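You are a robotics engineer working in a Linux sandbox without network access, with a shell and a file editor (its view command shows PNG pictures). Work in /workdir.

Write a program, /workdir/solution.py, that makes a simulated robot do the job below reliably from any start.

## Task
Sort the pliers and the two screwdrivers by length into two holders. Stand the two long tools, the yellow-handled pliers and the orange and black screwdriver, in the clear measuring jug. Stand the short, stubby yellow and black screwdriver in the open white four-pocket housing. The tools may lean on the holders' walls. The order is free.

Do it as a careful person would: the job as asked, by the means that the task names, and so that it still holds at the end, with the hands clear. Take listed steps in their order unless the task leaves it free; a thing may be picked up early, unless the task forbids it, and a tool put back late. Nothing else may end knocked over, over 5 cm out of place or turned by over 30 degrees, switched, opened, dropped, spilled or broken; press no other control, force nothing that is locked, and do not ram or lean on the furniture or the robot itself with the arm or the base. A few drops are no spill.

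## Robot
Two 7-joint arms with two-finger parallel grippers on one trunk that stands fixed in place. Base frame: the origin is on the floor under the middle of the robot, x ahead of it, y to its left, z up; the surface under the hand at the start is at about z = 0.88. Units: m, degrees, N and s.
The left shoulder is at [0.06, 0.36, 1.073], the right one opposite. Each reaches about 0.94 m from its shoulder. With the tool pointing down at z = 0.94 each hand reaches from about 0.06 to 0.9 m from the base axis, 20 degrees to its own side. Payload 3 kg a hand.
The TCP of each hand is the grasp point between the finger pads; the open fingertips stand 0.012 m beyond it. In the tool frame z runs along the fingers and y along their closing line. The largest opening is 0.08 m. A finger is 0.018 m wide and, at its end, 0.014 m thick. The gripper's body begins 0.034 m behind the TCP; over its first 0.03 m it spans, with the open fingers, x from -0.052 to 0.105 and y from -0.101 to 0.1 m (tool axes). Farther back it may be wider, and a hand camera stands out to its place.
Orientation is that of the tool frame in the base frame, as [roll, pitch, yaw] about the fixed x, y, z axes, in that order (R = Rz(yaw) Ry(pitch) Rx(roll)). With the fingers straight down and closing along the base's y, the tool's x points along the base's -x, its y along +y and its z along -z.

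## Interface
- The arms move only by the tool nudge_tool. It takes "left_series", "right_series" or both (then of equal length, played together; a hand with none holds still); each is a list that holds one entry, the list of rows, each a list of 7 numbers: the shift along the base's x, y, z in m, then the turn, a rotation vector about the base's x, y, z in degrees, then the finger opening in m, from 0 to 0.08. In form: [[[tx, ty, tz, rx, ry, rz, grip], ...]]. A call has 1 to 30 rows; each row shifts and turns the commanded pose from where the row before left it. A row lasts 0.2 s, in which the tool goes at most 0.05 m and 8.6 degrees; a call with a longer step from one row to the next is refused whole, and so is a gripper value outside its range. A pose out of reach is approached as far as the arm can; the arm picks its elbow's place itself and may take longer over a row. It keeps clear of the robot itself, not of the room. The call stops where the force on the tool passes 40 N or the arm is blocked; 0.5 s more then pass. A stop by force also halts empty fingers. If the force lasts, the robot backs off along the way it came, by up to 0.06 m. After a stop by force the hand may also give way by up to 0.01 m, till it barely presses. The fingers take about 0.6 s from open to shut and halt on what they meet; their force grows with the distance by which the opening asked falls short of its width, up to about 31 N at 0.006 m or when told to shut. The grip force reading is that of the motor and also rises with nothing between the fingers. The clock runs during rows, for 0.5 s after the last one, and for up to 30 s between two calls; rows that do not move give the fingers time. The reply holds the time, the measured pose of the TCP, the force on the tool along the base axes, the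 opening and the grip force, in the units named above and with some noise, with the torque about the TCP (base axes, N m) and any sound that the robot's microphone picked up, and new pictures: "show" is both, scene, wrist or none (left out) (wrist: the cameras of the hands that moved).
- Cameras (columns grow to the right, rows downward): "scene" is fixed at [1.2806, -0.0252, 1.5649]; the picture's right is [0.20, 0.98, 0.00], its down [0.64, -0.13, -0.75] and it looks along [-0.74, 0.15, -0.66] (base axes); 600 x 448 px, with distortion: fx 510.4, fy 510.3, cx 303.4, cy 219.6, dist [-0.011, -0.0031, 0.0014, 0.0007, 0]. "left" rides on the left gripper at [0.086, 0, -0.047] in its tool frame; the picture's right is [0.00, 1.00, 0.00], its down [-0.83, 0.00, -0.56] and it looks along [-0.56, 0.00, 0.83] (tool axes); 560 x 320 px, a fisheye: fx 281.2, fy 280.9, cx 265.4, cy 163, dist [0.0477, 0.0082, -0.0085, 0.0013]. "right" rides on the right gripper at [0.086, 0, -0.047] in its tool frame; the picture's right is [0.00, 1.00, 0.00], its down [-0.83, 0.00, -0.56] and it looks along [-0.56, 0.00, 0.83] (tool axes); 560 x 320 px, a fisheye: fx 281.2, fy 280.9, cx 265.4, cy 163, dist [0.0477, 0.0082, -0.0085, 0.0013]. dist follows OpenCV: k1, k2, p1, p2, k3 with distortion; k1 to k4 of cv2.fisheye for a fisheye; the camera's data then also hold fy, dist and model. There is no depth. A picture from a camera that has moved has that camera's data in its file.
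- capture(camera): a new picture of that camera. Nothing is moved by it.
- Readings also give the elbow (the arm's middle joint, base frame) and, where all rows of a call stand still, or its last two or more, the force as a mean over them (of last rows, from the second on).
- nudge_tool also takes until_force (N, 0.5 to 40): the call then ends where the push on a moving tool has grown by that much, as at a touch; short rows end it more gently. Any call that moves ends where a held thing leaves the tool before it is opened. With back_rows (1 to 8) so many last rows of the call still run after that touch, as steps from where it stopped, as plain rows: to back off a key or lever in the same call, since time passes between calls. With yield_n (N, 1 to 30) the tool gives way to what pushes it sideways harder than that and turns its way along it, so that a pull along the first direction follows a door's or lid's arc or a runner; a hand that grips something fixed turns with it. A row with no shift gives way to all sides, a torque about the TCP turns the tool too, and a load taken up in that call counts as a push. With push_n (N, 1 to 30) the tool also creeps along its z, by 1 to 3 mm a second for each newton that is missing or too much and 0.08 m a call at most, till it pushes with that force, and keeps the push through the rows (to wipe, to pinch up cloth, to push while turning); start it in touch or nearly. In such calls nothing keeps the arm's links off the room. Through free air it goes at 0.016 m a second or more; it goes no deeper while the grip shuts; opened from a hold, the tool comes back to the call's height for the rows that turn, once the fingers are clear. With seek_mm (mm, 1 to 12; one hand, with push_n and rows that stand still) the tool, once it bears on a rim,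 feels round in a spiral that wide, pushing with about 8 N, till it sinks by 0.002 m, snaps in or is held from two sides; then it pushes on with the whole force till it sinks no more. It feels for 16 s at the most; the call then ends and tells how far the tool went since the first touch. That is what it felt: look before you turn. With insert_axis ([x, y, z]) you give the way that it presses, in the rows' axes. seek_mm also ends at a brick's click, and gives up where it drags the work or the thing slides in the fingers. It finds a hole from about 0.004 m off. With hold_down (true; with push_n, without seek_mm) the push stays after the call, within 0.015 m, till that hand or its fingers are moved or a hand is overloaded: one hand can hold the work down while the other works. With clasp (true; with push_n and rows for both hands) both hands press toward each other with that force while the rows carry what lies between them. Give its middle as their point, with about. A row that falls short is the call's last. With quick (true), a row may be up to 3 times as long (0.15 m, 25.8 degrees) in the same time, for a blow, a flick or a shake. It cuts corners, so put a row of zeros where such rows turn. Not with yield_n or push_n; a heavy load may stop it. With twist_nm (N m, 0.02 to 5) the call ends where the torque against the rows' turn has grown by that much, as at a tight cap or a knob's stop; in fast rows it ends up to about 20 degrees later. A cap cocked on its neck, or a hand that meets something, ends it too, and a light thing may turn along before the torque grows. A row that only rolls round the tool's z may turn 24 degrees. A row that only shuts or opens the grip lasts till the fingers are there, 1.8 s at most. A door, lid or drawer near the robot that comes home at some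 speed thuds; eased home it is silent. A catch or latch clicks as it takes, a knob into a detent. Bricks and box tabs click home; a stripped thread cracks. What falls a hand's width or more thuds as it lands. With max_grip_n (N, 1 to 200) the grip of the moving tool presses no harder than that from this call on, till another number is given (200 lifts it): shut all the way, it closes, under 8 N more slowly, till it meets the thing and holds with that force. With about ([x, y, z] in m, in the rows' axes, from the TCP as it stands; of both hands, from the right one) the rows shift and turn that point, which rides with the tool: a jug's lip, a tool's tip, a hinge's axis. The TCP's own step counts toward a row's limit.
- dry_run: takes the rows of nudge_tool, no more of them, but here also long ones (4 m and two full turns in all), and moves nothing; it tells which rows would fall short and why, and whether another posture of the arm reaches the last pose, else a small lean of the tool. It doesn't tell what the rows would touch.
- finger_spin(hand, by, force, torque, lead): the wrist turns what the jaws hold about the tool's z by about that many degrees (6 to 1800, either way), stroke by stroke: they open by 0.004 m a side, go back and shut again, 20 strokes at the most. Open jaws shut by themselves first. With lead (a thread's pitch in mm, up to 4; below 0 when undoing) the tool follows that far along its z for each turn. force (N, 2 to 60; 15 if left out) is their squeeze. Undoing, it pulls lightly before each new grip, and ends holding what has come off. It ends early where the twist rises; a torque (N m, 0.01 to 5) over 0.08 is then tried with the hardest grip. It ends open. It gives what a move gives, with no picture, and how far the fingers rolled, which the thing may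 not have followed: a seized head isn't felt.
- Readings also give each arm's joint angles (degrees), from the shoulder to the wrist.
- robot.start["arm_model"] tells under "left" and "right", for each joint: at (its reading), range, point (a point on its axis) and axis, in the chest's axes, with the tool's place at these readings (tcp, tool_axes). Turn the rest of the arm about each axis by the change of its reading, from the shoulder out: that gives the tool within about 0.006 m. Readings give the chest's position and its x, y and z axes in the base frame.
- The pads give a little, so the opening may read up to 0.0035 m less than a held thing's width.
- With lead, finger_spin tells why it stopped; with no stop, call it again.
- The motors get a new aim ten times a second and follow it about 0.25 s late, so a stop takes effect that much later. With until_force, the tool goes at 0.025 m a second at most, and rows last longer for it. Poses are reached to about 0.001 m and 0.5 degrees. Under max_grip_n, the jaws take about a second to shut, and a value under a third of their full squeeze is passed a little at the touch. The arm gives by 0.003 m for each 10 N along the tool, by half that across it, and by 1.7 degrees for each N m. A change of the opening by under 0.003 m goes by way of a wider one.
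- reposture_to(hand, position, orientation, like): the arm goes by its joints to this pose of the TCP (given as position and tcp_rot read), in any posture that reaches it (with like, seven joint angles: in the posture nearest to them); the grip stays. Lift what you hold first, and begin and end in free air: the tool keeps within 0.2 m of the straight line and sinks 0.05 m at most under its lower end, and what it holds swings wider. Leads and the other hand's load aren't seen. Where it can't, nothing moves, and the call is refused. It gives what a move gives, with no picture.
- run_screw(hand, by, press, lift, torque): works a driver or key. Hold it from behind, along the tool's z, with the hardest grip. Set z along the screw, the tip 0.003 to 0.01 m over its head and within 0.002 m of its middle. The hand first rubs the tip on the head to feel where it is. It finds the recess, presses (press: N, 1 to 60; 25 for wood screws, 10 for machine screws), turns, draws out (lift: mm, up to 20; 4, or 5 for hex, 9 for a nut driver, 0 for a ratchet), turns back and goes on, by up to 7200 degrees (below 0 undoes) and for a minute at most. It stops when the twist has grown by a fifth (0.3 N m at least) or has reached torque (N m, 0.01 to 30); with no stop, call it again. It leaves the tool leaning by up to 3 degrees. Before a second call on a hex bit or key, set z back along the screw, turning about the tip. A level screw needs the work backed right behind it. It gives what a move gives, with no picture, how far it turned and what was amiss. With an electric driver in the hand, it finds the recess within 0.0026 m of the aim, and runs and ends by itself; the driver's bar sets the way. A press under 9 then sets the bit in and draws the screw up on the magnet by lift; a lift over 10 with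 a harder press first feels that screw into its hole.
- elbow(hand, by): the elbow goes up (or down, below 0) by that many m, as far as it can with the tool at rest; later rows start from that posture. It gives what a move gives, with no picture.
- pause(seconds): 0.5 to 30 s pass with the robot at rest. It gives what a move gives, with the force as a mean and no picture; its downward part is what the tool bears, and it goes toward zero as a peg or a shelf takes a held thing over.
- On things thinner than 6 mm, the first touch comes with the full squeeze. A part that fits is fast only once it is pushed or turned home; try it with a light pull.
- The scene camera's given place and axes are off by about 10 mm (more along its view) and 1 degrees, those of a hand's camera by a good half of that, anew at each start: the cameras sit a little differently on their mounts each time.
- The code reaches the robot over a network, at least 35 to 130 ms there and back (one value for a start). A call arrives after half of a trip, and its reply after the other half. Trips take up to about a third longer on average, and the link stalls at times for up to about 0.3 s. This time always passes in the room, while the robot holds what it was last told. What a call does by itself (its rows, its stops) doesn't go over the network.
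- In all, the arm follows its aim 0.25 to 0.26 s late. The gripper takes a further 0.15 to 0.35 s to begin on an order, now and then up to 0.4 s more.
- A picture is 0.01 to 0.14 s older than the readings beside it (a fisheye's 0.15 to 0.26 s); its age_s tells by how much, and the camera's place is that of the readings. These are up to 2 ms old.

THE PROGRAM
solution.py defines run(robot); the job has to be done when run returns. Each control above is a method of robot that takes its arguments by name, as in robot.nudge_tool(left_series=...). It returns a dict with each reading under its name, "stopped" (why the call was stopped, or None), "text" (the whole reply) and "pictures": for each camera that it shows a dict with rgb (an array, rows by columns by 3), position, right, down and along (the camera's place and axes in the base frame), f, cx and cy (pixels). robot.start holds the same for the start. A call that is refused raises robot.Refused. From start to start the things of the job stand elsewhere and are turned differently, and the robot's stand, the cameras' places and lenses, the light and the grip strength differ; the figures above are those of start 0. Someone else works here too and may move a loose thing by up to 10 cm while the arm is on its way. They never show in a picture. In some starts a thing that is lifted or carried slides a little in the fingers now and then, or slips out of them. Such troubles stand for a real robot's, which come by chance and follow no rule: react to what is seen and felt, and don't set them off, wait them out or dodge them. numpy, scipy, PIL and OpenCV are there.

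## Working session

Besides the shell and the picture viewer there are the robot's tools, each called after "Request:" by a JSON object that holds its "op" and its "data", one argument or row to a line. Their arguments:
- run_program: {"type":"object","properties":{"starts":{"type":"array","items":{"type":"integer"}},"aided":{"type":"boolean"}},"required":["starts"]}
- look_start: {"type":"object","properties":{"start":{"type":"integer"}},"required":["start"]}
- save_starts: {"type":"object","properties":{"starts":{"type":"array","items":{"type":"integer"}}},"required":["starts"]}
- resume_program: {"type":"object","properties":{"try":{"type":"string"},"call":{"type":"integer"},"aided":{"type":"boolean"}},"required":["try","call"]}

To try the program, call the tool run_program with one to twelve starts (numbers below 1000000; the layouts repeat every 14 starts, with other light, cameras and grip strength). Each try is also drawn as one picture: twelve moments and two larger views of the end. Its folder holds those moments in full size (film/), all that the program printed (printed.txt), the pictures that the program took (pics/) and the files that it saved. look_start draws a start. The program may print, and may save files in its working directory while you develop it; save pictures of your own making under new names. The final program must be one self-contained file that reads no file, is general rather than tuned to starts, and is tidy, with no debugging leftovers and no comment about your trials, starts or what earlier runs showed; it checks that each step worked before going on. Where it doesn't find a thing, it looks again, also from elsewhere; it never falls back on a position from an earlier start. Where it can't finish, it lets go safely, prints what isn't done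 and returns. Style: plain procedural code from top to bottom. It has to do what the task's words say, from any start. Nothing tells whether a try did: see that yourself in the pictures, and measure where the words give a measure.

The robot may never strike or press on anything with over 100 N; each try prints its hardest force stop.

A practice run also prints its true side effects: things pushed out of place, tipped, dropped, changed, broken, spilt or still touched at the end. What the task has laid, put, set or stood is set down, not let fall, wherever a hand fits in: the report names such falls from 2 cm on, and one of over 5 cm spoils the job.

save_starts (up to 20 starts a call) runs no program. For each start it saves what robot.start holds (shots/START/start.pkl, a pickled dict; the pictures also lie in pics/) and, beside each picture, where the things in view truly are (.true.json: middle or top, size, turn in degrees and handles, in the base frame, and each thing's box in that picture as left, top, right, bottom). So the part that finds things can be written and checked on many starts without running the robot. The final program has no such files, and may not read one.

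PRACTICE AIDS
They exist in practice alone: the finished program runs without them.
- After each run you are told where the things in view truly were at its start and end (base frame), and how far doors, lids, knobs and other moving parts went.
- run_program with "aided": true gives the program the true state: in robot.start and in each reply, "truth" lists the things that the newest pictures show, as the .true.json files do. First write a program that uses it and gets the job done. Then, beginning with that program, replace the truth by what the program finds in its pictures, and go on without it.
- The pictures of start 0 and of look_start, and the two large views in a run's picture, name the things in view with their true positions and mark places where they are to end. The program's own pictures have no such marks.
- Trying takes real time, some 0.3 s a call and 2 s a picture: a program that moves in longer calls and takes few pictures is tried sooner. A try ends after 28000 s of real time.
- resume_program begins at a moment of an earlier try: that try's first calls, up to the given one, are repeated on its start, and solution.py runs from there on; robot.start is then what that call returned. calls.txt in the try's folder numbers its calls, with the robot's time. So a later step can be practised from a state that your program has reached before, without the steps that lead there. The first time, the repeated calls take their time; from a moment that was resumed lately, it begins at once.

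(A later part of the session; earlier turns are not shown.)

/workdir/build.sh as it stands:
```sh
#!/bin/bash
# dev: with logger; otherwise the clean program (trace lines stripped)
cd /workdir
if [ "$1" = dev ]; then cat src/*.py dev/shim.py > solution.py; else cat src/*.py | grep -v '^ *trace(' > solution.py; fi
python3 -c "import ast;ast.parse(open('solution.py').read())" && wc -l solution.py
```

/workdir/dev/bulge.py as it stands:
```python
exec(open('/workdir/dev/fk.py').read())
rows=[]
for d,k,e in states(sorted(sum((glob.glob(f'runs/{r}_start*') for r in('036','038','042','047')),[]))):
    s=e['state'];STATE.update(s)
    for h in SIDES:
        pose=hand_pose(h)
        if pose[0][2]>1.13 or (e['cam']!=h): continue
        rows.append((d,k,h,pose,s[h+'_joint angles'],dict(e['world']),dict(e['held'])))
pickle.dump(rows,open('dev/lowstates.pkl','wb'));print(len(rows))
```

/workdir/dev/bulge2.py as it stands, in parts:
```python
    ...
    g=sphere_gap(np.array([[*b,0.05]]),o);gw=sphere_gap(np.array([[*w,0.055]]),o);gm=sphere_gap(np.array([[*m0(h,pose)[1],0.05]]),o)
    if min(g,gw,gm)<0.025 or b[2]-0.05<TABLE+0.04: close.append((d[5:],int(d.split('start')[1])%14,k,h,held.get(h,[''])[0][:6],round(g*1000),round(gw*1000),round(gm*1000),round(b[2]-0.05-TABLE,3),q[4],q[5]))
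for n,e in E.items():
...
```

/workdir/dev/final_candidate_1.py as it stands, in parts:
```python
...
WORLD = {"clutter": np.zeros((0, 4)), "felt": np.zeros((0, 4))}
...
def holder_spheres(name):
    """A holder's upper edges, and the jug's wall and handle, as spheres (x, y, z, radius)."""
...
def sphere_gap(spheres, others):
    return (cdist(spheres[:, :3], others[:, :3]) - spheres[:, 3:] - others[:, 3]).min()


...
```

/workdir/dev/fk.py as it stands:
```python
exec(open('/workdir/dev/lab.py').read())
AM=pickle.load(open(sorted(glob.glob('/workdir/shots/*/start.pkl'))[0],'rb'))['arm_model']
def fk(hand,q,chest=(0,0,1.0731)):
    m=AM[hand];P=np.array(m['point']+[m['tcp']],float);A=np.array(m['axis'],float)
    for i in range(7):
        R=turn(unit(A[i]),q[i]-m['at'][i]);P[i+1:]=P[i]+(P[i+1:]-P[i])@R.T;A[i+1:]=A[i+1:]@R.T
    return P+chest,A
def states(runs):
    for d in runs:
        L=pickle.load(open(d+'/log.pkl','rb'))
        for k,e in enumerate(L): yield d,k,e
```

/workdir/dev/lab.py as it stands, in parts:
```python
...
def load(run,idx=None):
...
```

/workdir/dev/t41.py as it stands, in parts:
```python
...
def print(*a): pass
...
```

Request:
{"op": "run_program", "data": {
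  "starts": [178,164,192,186],
  "aided": false
}}

```text
start 178: the program ran to its end; ended at 457 s after 280 calls; force stops 0; side effects: none; picture: runs/052_start178/film.png
truly, at the start (base frame, m): pliers middle [0.561, -0.112, 0.888], turned -60.0 degrees; jug top [0.641, 0.124, 0.884], turned -84.0 degrees; cross screwdriver middle [0.589, 0.338, 0.895], turned 146.0 degrees; stubby screwdriver middle [0.492, 0.118, 0.896], turned -115.0 degrees; housing top [0.85, 0.072, 0.884], turned -79.0 degrees; knurled terminal nut middle [0.754, 0.3, 0.946], turned -87.0 degrees; knurled terminal nut middle [0.746, 0.44, 0.946], turned -87.0 degrees; measuring jug middle [0.642, 0.109, 0.952], turned -84.0 degrees; battery module middle [0.75, 0.37, 0.913], turned -87.0 degrees; knurled terminal nut middle [0.815, -0.19, 0.946], turned -94.0 degrees; knurled terminal nut middle [0.805, -0.33, 0.946], turned -94.0 degrees; battery module middle [0.81, -0.26, 0.913], turned -94.0 degrees
truly, at the end (base frame, m): pliers middle [0.66, 0.145, 0.968], turned -157.0 degrees; jug top [0.641, 0.124, 0.884], turned -84.0 degrees; cross screwdriver middle [0.615, 0.108, 0.985], turned 75.0 degrees; stubby screwdriver middle [0.859, -0.003, 0.931], turned -137.0 degrees; housing top [0.85, 0.072, 0.884], turned -79.0 degrees
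truly, parts that move: emergency stop button slides from 0 (shut) to 8 (open) mm: 0 at the start, 0 to 0 on the way, 0 at the end; test button slides from 0 (shut) to 3 (open) mm: -0 at the start, -0 to -0 on the way, -0 at the end; reset button slides from 0 (shut) to 3 (open) mm: -0 at the start, -0 to -0 on the way, -0 at the end; probe switch turns from 0 (shut) to 90 (open) degrees: 0 at the start, 0 to 0 on the way, 0 at the end; test range dial turns from 0 (shut) to 90 (open) degrees: 0 at the start, 0 to 0 on the way, 0 at the end; tester power switch turns from 0 (shut) to 90 (open) degrees: 90 at the start, 90 to 90 on the way, 90 at the end; charge start button slides from 0 (shut) to 3 (open) mm: -0 at the start, -0 to -0 on the way, -0 at the end; test probe slides from 0 (shut) to 35 (open) mm: -0 at the start, -0 to -0 on the way, -0 at the end
Not seen where expected: the stubby screwdriver.
solution.py:1567: RuntimeWarning: invalid value encountered in arcsin
  return f"[{v[0][0]:.4f} {v[0][1]:.4f} {v[0][2]:.4f} yaw {bearing(v[1][:, 0]):.1f} inc {np.degrees(np.arcsin(-v[1][2, 0])):.1f}" + (f" sp {v[2]:.1f}]" if len(v) > 2 and v[2] else "]")
Done: stand the stubby screwdriver in the housing.
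Done: stand the pliers in the jug.
Done: stand the long screwdriver in the jug.

start 164: the program ran to its end; ended at 451 s after 279 calls; force stops 0; side effects: none; picture: runs/052_start164/film.png
truly, at the start (base frame, m): pliers middle [0.561, -0.112, 0.888], turned -60.0 degrees; jug top [0.641, 0.124, 0.884], turned -84.0 degrees; cross screwdriver middle [0.589, 0.338, 0.895], turned 146.0 degrees; stubby screwdriver middle [0.492, 0.118, 0.896], turned -115.0 degrees; housing top [0.85, 0.072, 0.884], turned -79.0 degrees; measuring jug middle [0.642, 0.109, 0.952], turned -84.0 degrees; knurled terminal nut middle [0.815, -0.19, 0.946], turned -94.0 degrees; knurled terminal nut middle [0.754, 0.3, 0.946], turned -87.0 degrees; knurled terminal nut middle [0.805, -0.33, 0.946], turned -94.0 degrees; battery module middle [0.81, -0.26, 0.913], turned -94.0 degrees; knurled terminal nut middle [0.746, 0.44, 0.946], turned -87.0 degrees; battery module middle [0.75, 0.37, 0.913], turned -87.0 degrees
truly, at the end (base frame, m): pliers middle [0.652, 0.142, 0.965], turned -102.0 degrees; jug top [0.641, 0.124, 0.884], turned -84.0 degrees; cross screwdriver middle [0.63, 0.096, 0.984], turned 108.0 degrees; stubby screwdriver middle [0.861, -0.005, 0.931], turned -144.0 degrees; housing top [0.85, 0.072, 0.884], turned -79.0 degrees
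truly, parts that move: emergency stop button slides from 0 (shut) to 8 (open) mm: 0 at the start, 0 to 0 on the way, 0 at the end; test button slides from 0 (shut) to 3 (open) mm: -0 at the start, -0 to -0 on the way, -0 at the end; reset button slides from 0 (shut) to 3 (open) mm: -0 at the start, -0 to -0 on the way, -0 at the end; probe switch turns from 0 (shut) to 90 (open) degrees: 0 at the start, 0 to 0 on the way, 0 at the end; test range dial turns from 0 (shut) to 90 (open) degrees: 0 at the start, 0 to 0 on the way, 0 at the end; tester power switch turns from 0 (shut) to 90 (open) degrees: 90 at the start, 90 to 90 on the way, 90 at the end; air shut-off valve turns from 0 (shut) to 90 (open) degrees: 90 at the start, 90 to 90 on the way, 90 at the end; charge start button slides from 0 (shut) to 3 (open) mm: -0 at the start, -0 to -0 on the way, -0 at the end
Not seen where expected: the stubby screwdriver.
Done: stand the stubby screwdriver in the housing.
Done: stand the pliers in the jug.
Done: stand the long screwdriver in the jug.

start 192: the program ran to its end; ended at 835 s after 458 calls; force stops 0; side effects: none; picture: runs/052_start192/film.png
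truly, at the start (base frame, m): pliers middle [0.561, -0.112, 0.888], turned -60.0 degrees; jug top [0.641, 0.124, 0.884], turned -84.0 degrees; cross screwdriver middle [0.589, 0.338, 0.895], turned 146.0 degrees; stubby screwdriver middle [0.492, 0.118, 0.896], turned -115.0 degrees; housing top [0.85, 0.072, 0.884], turned -79.0 degrees; measuring jug middle [0.642, 0.109, 0.952], turned -84.0 degrees; knurled terminal nut middle [0.746, 0.44, 0.946], turned -87.0 degrees; knurled terminal nut middle [0.815, -0.19, 0.946], turned -94.0 degrees; knurled terminal nut middle [0.754, 0.3, 0.946], turned -87.0 degrees; battery module middle [0.75, 0.37, 0.913], turned -87.0 degrees; battery module middle [0.81, -0.26, 0.913], turned -94.0 degrees; module housing middle [0.85, 0.072, 0.905], turned -79.0 degrees; knurled terminal nut middle [0.805, -0.33, 0.946], turned -94.0 degrees
truly, at the end (base frame, m): pliers middle [0.655, 0.145, 0.967], turned -114.0 degrees; jug top [0.642, 0.124, 0.884], turned -84.0 degrees; cross screwdriver middle [0.626, 0.1, 0.985], turned 87.0 degrees; stubby screwdriver middle [0.866, 0.002, 0.931], turned -131.0 degrees; housing top [0.85, 0.072, 0.884], turned -79.0 degrees
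truly, parts that move: emergency stop button slides from 0 (shut) to 8 (open) mm: 0 at the start, 0 to 0 on the way, 0 at the end; test button slides from 0 (shut) to 3 (open) mm: -0 at the start, -0 to -0 on the way, -0 at the end; reset button slides from 0 (shut) to 3 (open) mm: -0 at the start, -0 to -0 on the way, -0 at the end; probe switch turns from 0 (shut) to 90 (open) degrees: 0 at the start, 0 to 0 on the way, 0 at the end; test range dial turns from 0 (shut) to 90 (open) degrees: 0 at the start, 0 to 0 on the way, 0 at the end; tester power switch turns from 0 (shut) to 90 (open) degrees: 90 at the start, 90 to 90 on the way, 90 at the end; charge start button slides from 0 (shut) to 3 (open) mm: -0 at the start, -0 to -0 on the way, -0 at the end; test probe slides from 0 (shut) to 35 (open) mm: -0 at the start, -0 to -0 on the way, -0 at the end
Slipped out of the right hand: the stubby screwdriver.
Shifted in the fingers: the stubby screwdriver.
Slipped out of the right hand: the pliers.
Slipped out of the right hand: the pliers.
Not seen where expected: the pliers.
Done: stand the stubby screwdriver in the housing.
Done: stand the pliers in the jug.
Done: stand the long screwdriver in the jug.

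start 186: the program ran to its end; ended at 333 s after 211 calls; force stops 0; side effects: none; picture: runs/052_start186/film.png
truly, at the start (base frame, m): pliers middle [0.618, -0.169, 0.888], turned 90.0 degrees; jug top [0.765, 0.124, 0.884], turned 42.0 degrees; cross screwdriver middle [0.577, 0.367, 0.895], turned -24.0 degrees; stubby screwdriver middle [0.566, 0.041, 0.896], turned 176.0 degrees; housing top [0.735, -0.104, 0.884], turned -72.0 degrees; module housing middle [0.735, -0.104, 0.905], turned -72.0 degrees; knurled terminal nut middle [0.855, -0.279, 0.946], turned -94.0 degrees; knurled terminal nut middle [0.865, -0.14, 0.946], turned -94.0 degrees; battery module middle [0.86, -0.21, 0.913], turned -94.0 degrees; sponge middle [0.8, -0.425, 0.896]; measuring jug middle [0.776, 0.134, 0.952], turned 42.0 degrees; hex key middle [0.93, -0.41, 0.882], turned 110.0 degrees; knurled terminal nut middle [0.804, 0.35, 0.946], turned -87.0 degrees
truly, at the end (base frame, m): pliers middle [0.751, 0.134, 0.964], turned -44.0 degrees; jug top [0.763, 0.124, 0.884], turned 42.0 degrees; cross screwdriver middle [0.777, 0.155, 0.983], turned -98.0 degrees; stubby screwdriver middle [0.711, -0.038, 0.931], turned -120.0 degrees; housing top [0.735, -0.104, 0.884], turned -72.0 degrees
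truly, parts that move: emergency stop button slides from 0 (shut) to 8 (open) mm: 0 at the start, 0 to 0 on the way, 0 at the end; reset button slides from 0 (shut) to 3 (open) mm: -0 at the start, -0 to -0 on the way, -0 at the end; test button slides from 0 (shut) to 3 (open) mm: -0 at the start, -0 to -0 on the way, -0 at the end; probe switch turns from 0 (shut) to 90 (open) degrees: 0 at the start, 0 to 0 on the way, 0 at the end; test range dial turns from 0 (shut) to 90 (open) degrees: 0 at the start, 0 to 0 on the way, 0 at the end; tester power switch turns from 0 (shut) to 90 (open) degrees: 90 at the start, 90 to 90 on the way, 90 at the end; right clamp arm turns from 0 (shut) to 85 (open) degrees: 0 at the start, 0 to 0 on the way, 0 at the end; air shut-off valve turns from 0 (shut) to 90 (open) degrees: 90 at the start, 90 to 90 on the way, 90 at the end
Done: stand the stubby screwdriver in the housing.
Done: stand the pliers in the jug.
Done: stand the long screwdriver in the jug.
```

```bash
cd /workdir && python3 dev/br.py 52; for s in 178 164; do echo == $s; grep -v " dry \| reply " runs/052_start$s/trace.txt | sed 's/ screwdriver//g' | awk '/stubby/ || /PRINT/ || /SHORT/' | head -19 | cut -c1-210; done; sed -i "s/('036','038','042','047')/sys.argv[1:]/; s#dev/lowstates.pkl#dev/low2.pkl#" dev/bulge.py; python3 dev/bulge.py 052; sed "s#dev/lowstates.pkl#dev/low2.pkl#; s/<0.025 or/<0.04 or/" dev/bulge2.py > dev/bulge3.py; python3 dev/bulge3.py | grep start
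```

```text
164 (L10) 450.9s: c45p15 Not seen where expected: the stubby. || 
178 (L10) 456.5s: c46p15 Not seen where expected: the stubby. || 
186 (L4) 332.7s:  || 
192 (L10) 834.5s: c72p18 Slipped out of the right hand: the stubby. ; c125p36 Shifted in the fingers: the stubby. ; c161p44 Slipped out of the right hand: the pliers. ; c209p59 Slipped out of the right hand: the pliers. ; c265p75 Not seen where expected: the pliers. || 
== 178
  53.3 c35 p13 survey stubby 1.334 [0.5129 0.1620 0.8975 yaw -115.4 inc 7.0]
  53.3 c35 p13 ways stubby ((0.6 r 0.074 45) (1.4 r 0.074 36))
  53.3 c39 p13 way stubby (right (0.024 155 0 25) [0.7049 -0.1560 0.8975 yaw 134.0 inc 7.0])
  75.8 c43 p14 confirm stubby 1.78 [0.5156 0.1613 0.8975 yaw -117.0 inc 7.0] 0.002812 1.656
  81.8 c46 p15 confirm stubby 0 [0.5166 0.1634 0.8975 yaw -115.0 inc 7.0] 0.002307 2.004
  81.8 c46 p15 PRINT Not seen where expected: the stubby.
 138.9 c80 p28 survey stubby 1.346 [0.5531 0.0868 0.8975 yaw -135.4 inc 7.0]
 138.9 c80 p28 ways stubby ((0.6 r 0.074 45) (1.4 r 0.074 36) (4.8 l 0.074 36))
 138.9 c84 p28 way stubby (right (0.024 0 0 -12) [0.7244 -0.1704 0.8975 yaw 144.6 inc 7.0])
 161.8 c88 p29 confirm stubby 1.368 [0.5522 0.0862 0.8975 yaw -136.2 inc 7.0] 0.001093 0.8408
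 168.7 c92 p30 confirm stubby 1.584 [0.5463 0.0805 0.8975 yaw -137.3 inc 7.0] 0.008242 1.114
 170.8 c93 p30 shut stubby 0.0352 24
 181.2 c99 p30 laid stubby [-0.0002  0.0002  0.0005]
 185.2 c102 p31 confirm stubby 1.362 [0.7247 -0.1684 0.8975 yaw 145.3 inc 7.0] 0.002048 0.7647
 189.8 c104 p31 ways stubby ((0.6 r 0.074 45) (1.4 r 0.074 36) (4.9 l 0.074 36))
 189.8 c106 p31 way stubby (right (0.074 180 0 36) None)
 197.8 c110 p32 confirm stubby 1.714 [0.7238 -0.1714 0.8975 yaw 145.0 inc 7.0] 0.003168 0.3522
 205.2 c114 p33 confirm stubby 1.101 [0.7236 -0.1723 0.8975 yaw 142.3 inc 7.0] 0.0008262 2.725
 207.0 c115 p33 shut stubby 0.0055 23.8
== 164
  52.7 c35 p13 survey stubby 1.294 [0.5135 0.1610 0.8975 yaw -116.0 inc 7.0]
  52.7 c35 p13 ways stubby ((0.6 r 0.074 45) (1.4 r 0.074 36))
  52.7 c39 p13 way stubby (left (0.033 180 0 45) [0.7531 -0.1150 0.8975 yaw 178.4 inc 7.0])
  71.5 c43 p14 confirm stubby 1.18 [0.5132 0.1591 0.8975 yaw -114.9 inc 7.0] 0.001946 1.089
  75.8 c45 p15 confirm stubby 0.915 [0.4881 0.1702 0.8975 yaw -119.4 inc 7.0] 0.02738 4.535
  75.8 c45 p15 PRINT Not seen where expected: the stubby.
 128.7 c79 p28 survey stubby 1.281 [0.5063 0.2114 0.8975 yaw -119.9 inc 7.0]
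 128.7 c79 p28 ways stubby ((0.6 r 0.074 45) (1.4 r 0.074 36) (4.5 l 0.074 36))
 128.7 c83 p28 way stubby (right (0.024 155 0 25) [0.7564 -0.1105 0.8975 yaw -176.5 inc 7.0])
 153.8 c87 p29 confirm stubby 1.794 [0.5075 0.2090 0.8975 yaw -122.1 inc 7.0] 0.002687 2.142
 159.8 c90 p30 confirm stubby 1.214 [0.5071 0.2089 0.8975 yaw -120.8 inc 7.0] 0.0004236 1.249
 161.7 c91 p30 shut stubby 0.0408 44.4
 172.5 c97 p30 laid stubby [-0.0004 -0.0001  0.0005]
 176.0 c100 p31 confirm stubby 1.936 [0.7553 -0.1129 0.8975 yaw -176.1 inc 7.0] 0.002647 0.3534
 183.1 c103 p31 ways stubby ((0.6 r 0.074 45) (1.4 r 0.074 36) (4.3 l 0.074 36))
 183.1 c105 p31 way stubby (right (0.074 180 0 45) None)
 191.9 c109 p32 confirm stubby 1.853 [0.7527 -0.1149 0.8975 yaw -175.9 inc 7.0] 0.00324 0.1559
 197.9 c112 p33 confirm stubby 1.206 [0.7542 -0.1152 0.8975 yaw -176.6 inc 7.0] 0.001563 0.6248
 199.8 c113 p33 shut stubby 0.0052 44.8  File "/workdir/dev/bulge.py", line 3
    for d,k,e in states(sorted(sum((glob.glob(f'runs/{r}_start*') for r insys.argv[1:]),[]))):
                                                                        ^^^^^
SyntaxError: 'in' expected after for-loop variables
Traceback (most recent call last):
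  File "/workdir/dev/bulge3.py", line 2, in <module>
    rows=pickle.load(open('dev/low2.pkl','rb'))
                     ~~~~^^^^^^^^^^^^^^^^^^^^^
FileNotFoundError: [Errno 2] No such file or directory: 'dev/low2.pkl'
```

```bash
cd /workdir && sed -i "s/insys/in sys/" dev/bulge.py; python3 dev/bulge.py 052; python3 dev/bulge3.py | grep start; for s in 178 164; do echo == $s; awk '$1>53 && $1<90' runs/052_start$s/trace.txt | cut -c1-230; done; python3 - <<'E'
import pickle,cv2,numpy as np
rows=[]
for s in(178,164):
    L=pickle.load(open(f'runs/052_start{s}/log.pkl','rb'))
    rows.append(np.hstack([cv2.imdecode(L[k]['pic']['rgb'],1)[...,::-1] for k in(13,14)]))
    for k in(13,14): h=L[k]['cam'];st=L[k]['state'];print(s,h,st[h+'_position'],st[h+'_tcp_rot'],st[h+'_grip_width'],st['stopped'],st[h+'_ft_force'])
cv2.imwrite('dev/m52.png',np.vstack(rows))
E
```

```text
77
052_start164 10 37 right stubby 37 49 21 0.17 31.7 7.1
052_start178 10 37 right stubby 86 42 22 0.205 59.5 2.4
052_start192 10 37 right stubby 63 51 35 0.189 32.8 -1.6
== 178
  53.3 c35 p13 survey housing 0.4064 [  0.8485   0.0726 101.531 ]
  53.3 c35 p13 survey jug 0.365 [  0.6399   0.1239 269.3099]
  53.3 c35 p13 survey stubby screwdriver 1.334 [0.5129 0.1620 0.8975 yaw -115.4 inc 7.0]
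  53.3 c35 p13 survey long screwdriver 1.371 [0.6747 0.2804 0.8965 yaw 146.1 inc 3.3]
  53.3 c35 p13 survey pliers 1.021 [0.5250 -0.0331 0.8880 yaw -59.9 inc -0.0]
  53.3 c35 p13 ways stubby screwdriver ((0.6 r 0.074 45) (1.4 r 0.074 36))
  53.3 c39 p13 way stubby screwdriver (right (0.024 155 0 25) [0.7049 -0.1560 0.8975 yaw 134.0 inc 7.0])
  75.8 c43 p14 confirm stubby screwdriver 1.78 [0.5156 0.1613 0.8975 yaw -117.0 inc 7.0] 0.002812 1.656
  81.8 c46 p15 confirm stubby screwdriver 0 [0.5166 0.1634 0.8975 yaw -115.0 inc 7.0] 0.002307 2.004
  81.8 c46 p15 PRINT Not seen where expected: the stubby screwdriver.
== 164
  71.5 c43 p14 confirm stubby screwdriver 1.18 [0.5132 0.1591 0.8975 yaw -114.9 inc 7.0] 0.001946 1.089
  71.5 c44 p14 reply nudge_tool stopped in row 10 (left hand): the force on the tool changed by as much as was asked; the commanded 
  75.8 c45 p15 confirm stubby screwdriver 0.915 [0.4881 0.1702 0.8975 yaw -119.4 inc 7.0] 0.02738 4.535
  75.8 c45 p15 PRINT Not seen where expected: the stubby screwdriver.
178 right [0.5026, 0.1401, 0.9863] [-179.9, -24.9, 39.6] 0.0708 None [-0.3, -0.3, 0.3]
178 right [0.5049, 0.1404, 0.8966] [-179.9, -24.9, 38.1] 0.0708 None [-0.2, 0.5, -0.1]
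164 left [0.4991, 0.132, 0.9865] [-180.0, -45.2, 64.2] 0.058 None [-0.4, -0.2, -1.3]
164 left [0.4988, 0.1285, 0.9047] [-179.9, -45.1, 64.7] 0.058 stopped in row 10 (left hand): the force on the tool changed by as much as was asked; the commanded pose now lies on the row's line, as far along as the tool got [1.1, 1.4, 0.5]
```

View /workdir/dev/m52.png

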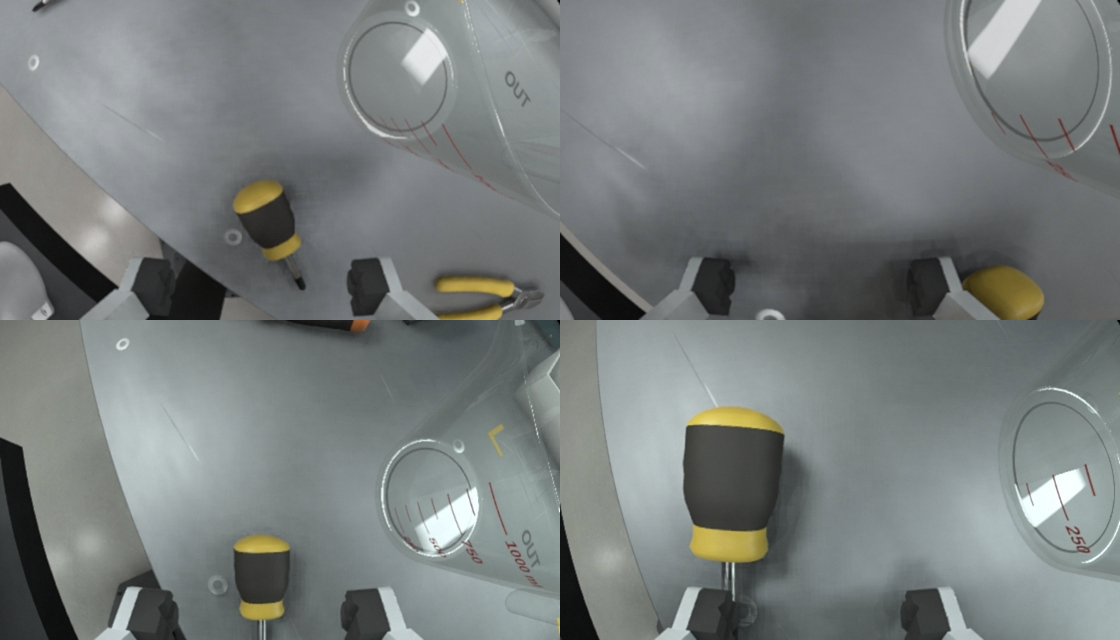

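```bash
cd /workdir; cat > solution.py <<'E'
def run(robot):
    s = robot.pause(seconds=0.5)
    print(s["right_position"], s["right_joint angles"])
E
```

```text
(no output)
```

Request:
{"op": "resume_program", "data": {
  "try": "051_start178",
  "call": 89,
  "aided": false
}}

```text
start 178: the program ran to its end; ended at 152 s after 1 calls; force stops 0; side effects: stubby screwdriver is still touched; picture: runs/053_start178/film.png
truly, at the start (base frame, m): pliers middle [0.561, -0.112, 0.888], turned -60.0 degrees; jug top [0.641, 0.124, 0.884], turned -84.0 degrees; cross screwdriver middle [0.589, 0.338, 0.895], turned 146.0 degrees; stubby screwdriver middle [0.492, 0.118, 0.896], turned -115.0 degrees; housing top [0.85, 0.072, 0.884], turned -79.0 degrees; knurled terminal nut middle [0.754, 0.3, 0.946], turned -87.0 degrees; knurled terminal nut middle [0.746, 0.44, 0.946], turned -87.0 degrees; measuring jug middle [0.642, 0.109, 0.952], turned -84.0 degrees; battery module middle [0.75, 0.37, 0.913], turned -87.0 degrees; knurled terminal nut middle [0.815, -0.19, 0.946], turned -94.0 degrees; knurled terminal nut middle [0.805, -0.33, 0.946], turned -94.0 degrees; battery module middle [0.81, -0.26, 0.913], turned -94.0 degrees
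truly, at the end (base frame, m): pliers middle [0.561, -0.112, 0.888], turned -60.0 degrees; jug top [0.643, 0.147, 0.884], turned -84.0 degrees; cross screwdriver middle [0.589, 0.338, 0.895], turned 146.0 degrees; stubby screwdriver middle [0.86, -0.002, 0.939], turned -166.0 degrees; housing top [0.85, 0.072, 0.884], turned -79.0 degrees; module housing middle [0.85, 0.072, 0.905], turned -79.0 degrees; knurled terminal nut middle [0.815, -0.19, 0.946], turned -94.0 degrees; knurled terminal nut middle [0.754, 0.3, 0.946], turned -87.0 degrees; right clamp arm middle [1.061, -0.032, 0.905], turned to 0.0 degrees (shut 0.0, open 85.0); reset button middle [0.968, 0.287, 1.044], slid to -0.0 (shut 0.0, open 0.003); test button middle [0.926, 0.207, 0.93], slid to -0.0 (shut 0.0, open 0.003); emergency stop button middle [0.99, 0.23, 1.07], slid to 0.0 (shut 0.0, open 0.008); probe switch middle [0.92, 0.265, 0.93], turned to 0.0 degrees (shut 0.0, open 90.0); battery module middle [0.75, 0.37, 0.913], turned -87.0 degrees; measuring jug middle [0.645, 0.132, 0.952], turned -84.0 degrees; knurled terminal nut middle [0.746, 0.44, 0.946], turned -87.0 degrees
truly, parts that move: emergency stop button slides from 0 (shut) to 8 (open) mm: 0 at the start, 0 to 0 on the way, 0 at the end; test button slides from 0 (shut) to 3 (open) mm: -0 at the start, -0 to -0 on the way, -0 at the end; reset button slides from 0 (shut) to 3 (open) mm: -0 at the start, -0 to -0 on the way, -0 at the end; probe switch turns from 0 (shut) to 90 (open) degrees: 0 at the start, 0 to 0 on the way, 0 at the end; test range dial turns from 0 (shut) to 90 (open) degrees: 0 at the start, 0 to 0 on the way, 0 at the end; tester power switch turns from 0 (shut) to 90 (open) degrees: 90 at the start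, 90 to 90 on the way, 90 at the end; charge start button slides from 0 (shut) to 3 (open) mm: -0 at the start, -0 to -0 on the way, -0 at the end; test probe slides from 0 (shut) to 35 (open) mm: -0 at the start, -0 to -0 on the way, -0 at the end
[0.8573, -0.0032, 0.9657] [28.9, 57.8, 2.9, 67.2, 54.9, -10.2, -52.7]
```

```bash
cd /workdir && python3 - <<'E'
exec(open('/workdir/dev/fk.py').read())
P,A=fk('right',[28.9,57.8,2.9,67.2,54.9,-10.2,-52.7]);P+=np.array([0.8573,-0.0032,0.9657])-P[-1]
b=P[5]+0.082*A[5]
for xy in((0.641,0.124),(0.643,0.147)):
    WORLD['jug']=np.array([*xy,-84]);print(xy,round(1000*sphere_gap(np.array([[*b,0.05]]),holder_spheres('jug'))),'mm',b.round(3))
E
./build.sh; grep -c "trace" solution.py; awk 'length>120' solution.py | wc -l; cp solution.py dev/final_candidate_2.py; diff dev/final_candidate_1.py solution.py
```

```text
(0.641, 0.124) 2 mm [0.65  0.041 1.077]
(0.643, 0.147) 3 mm [0.65  0.041 1.077]
1540 solution.py
0
0
640a641,647
> def wrist_balls(hand, pose):
>     """Middles and radii of two balls, about the wrist and about the forearm's end at its inner side."""
>     wrist = wrist_place(hand, pose)
>     inward = SIDES[hand] * unit(np.cross(wrist - pose[0], pose[1][..., 2]))
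>     return (wrist, 0.065), (wrist + 0.082 * inward, 0.055)
> 
> 
810c817
<     """Spheres along the edges of a hand, and one for its wrist."""
---
>     """Spheres along the edges of a hand, and two for its wrist."""
813c820,821
<     return np.vstack([np.column_stack([points, np.repeat(parts[:, 6], len(signs))]), [*wrist_place(hand, pose), 0.065]])
---
>     wrist = [(*middle, radius) for middle, radius in wrist_balls(hand, pose)]
>     return np.vstack([np.column_stack([points, np.repeat(parts[:, 6], len(signs))]), wrist])
835,836d842
<     bottoms, wrists = part_bottoms(poses, opening), wrist_place(hand, poses)
<     gaps = np.minimum(bottoms[:, 2:].min(axis=1) + 0.005, wrists[:, 2] - 0.06) - TABLE
838,839c844,847
<     tree = KDTree(spheres[:, :3])
<     for middles, half, radius in [*boxes, (wrists, np.zeros(3), 0.065)]:
---
>     balls = [(middles, np.zeros(3), radius) for middles, radius in wrist_balls(hand, poses)]
>     bottoms = [*part_bottoms(poses, opening).T[2:], *(middles[:, 2] - radius for middles, _, radius in balls)]
>     gaps, tree = np.min(bottoms, axis=0) + 0.005 - TABLE, KDTree(spheres[:, :3])
>     for middles, half, radius in boxes + balls:
```

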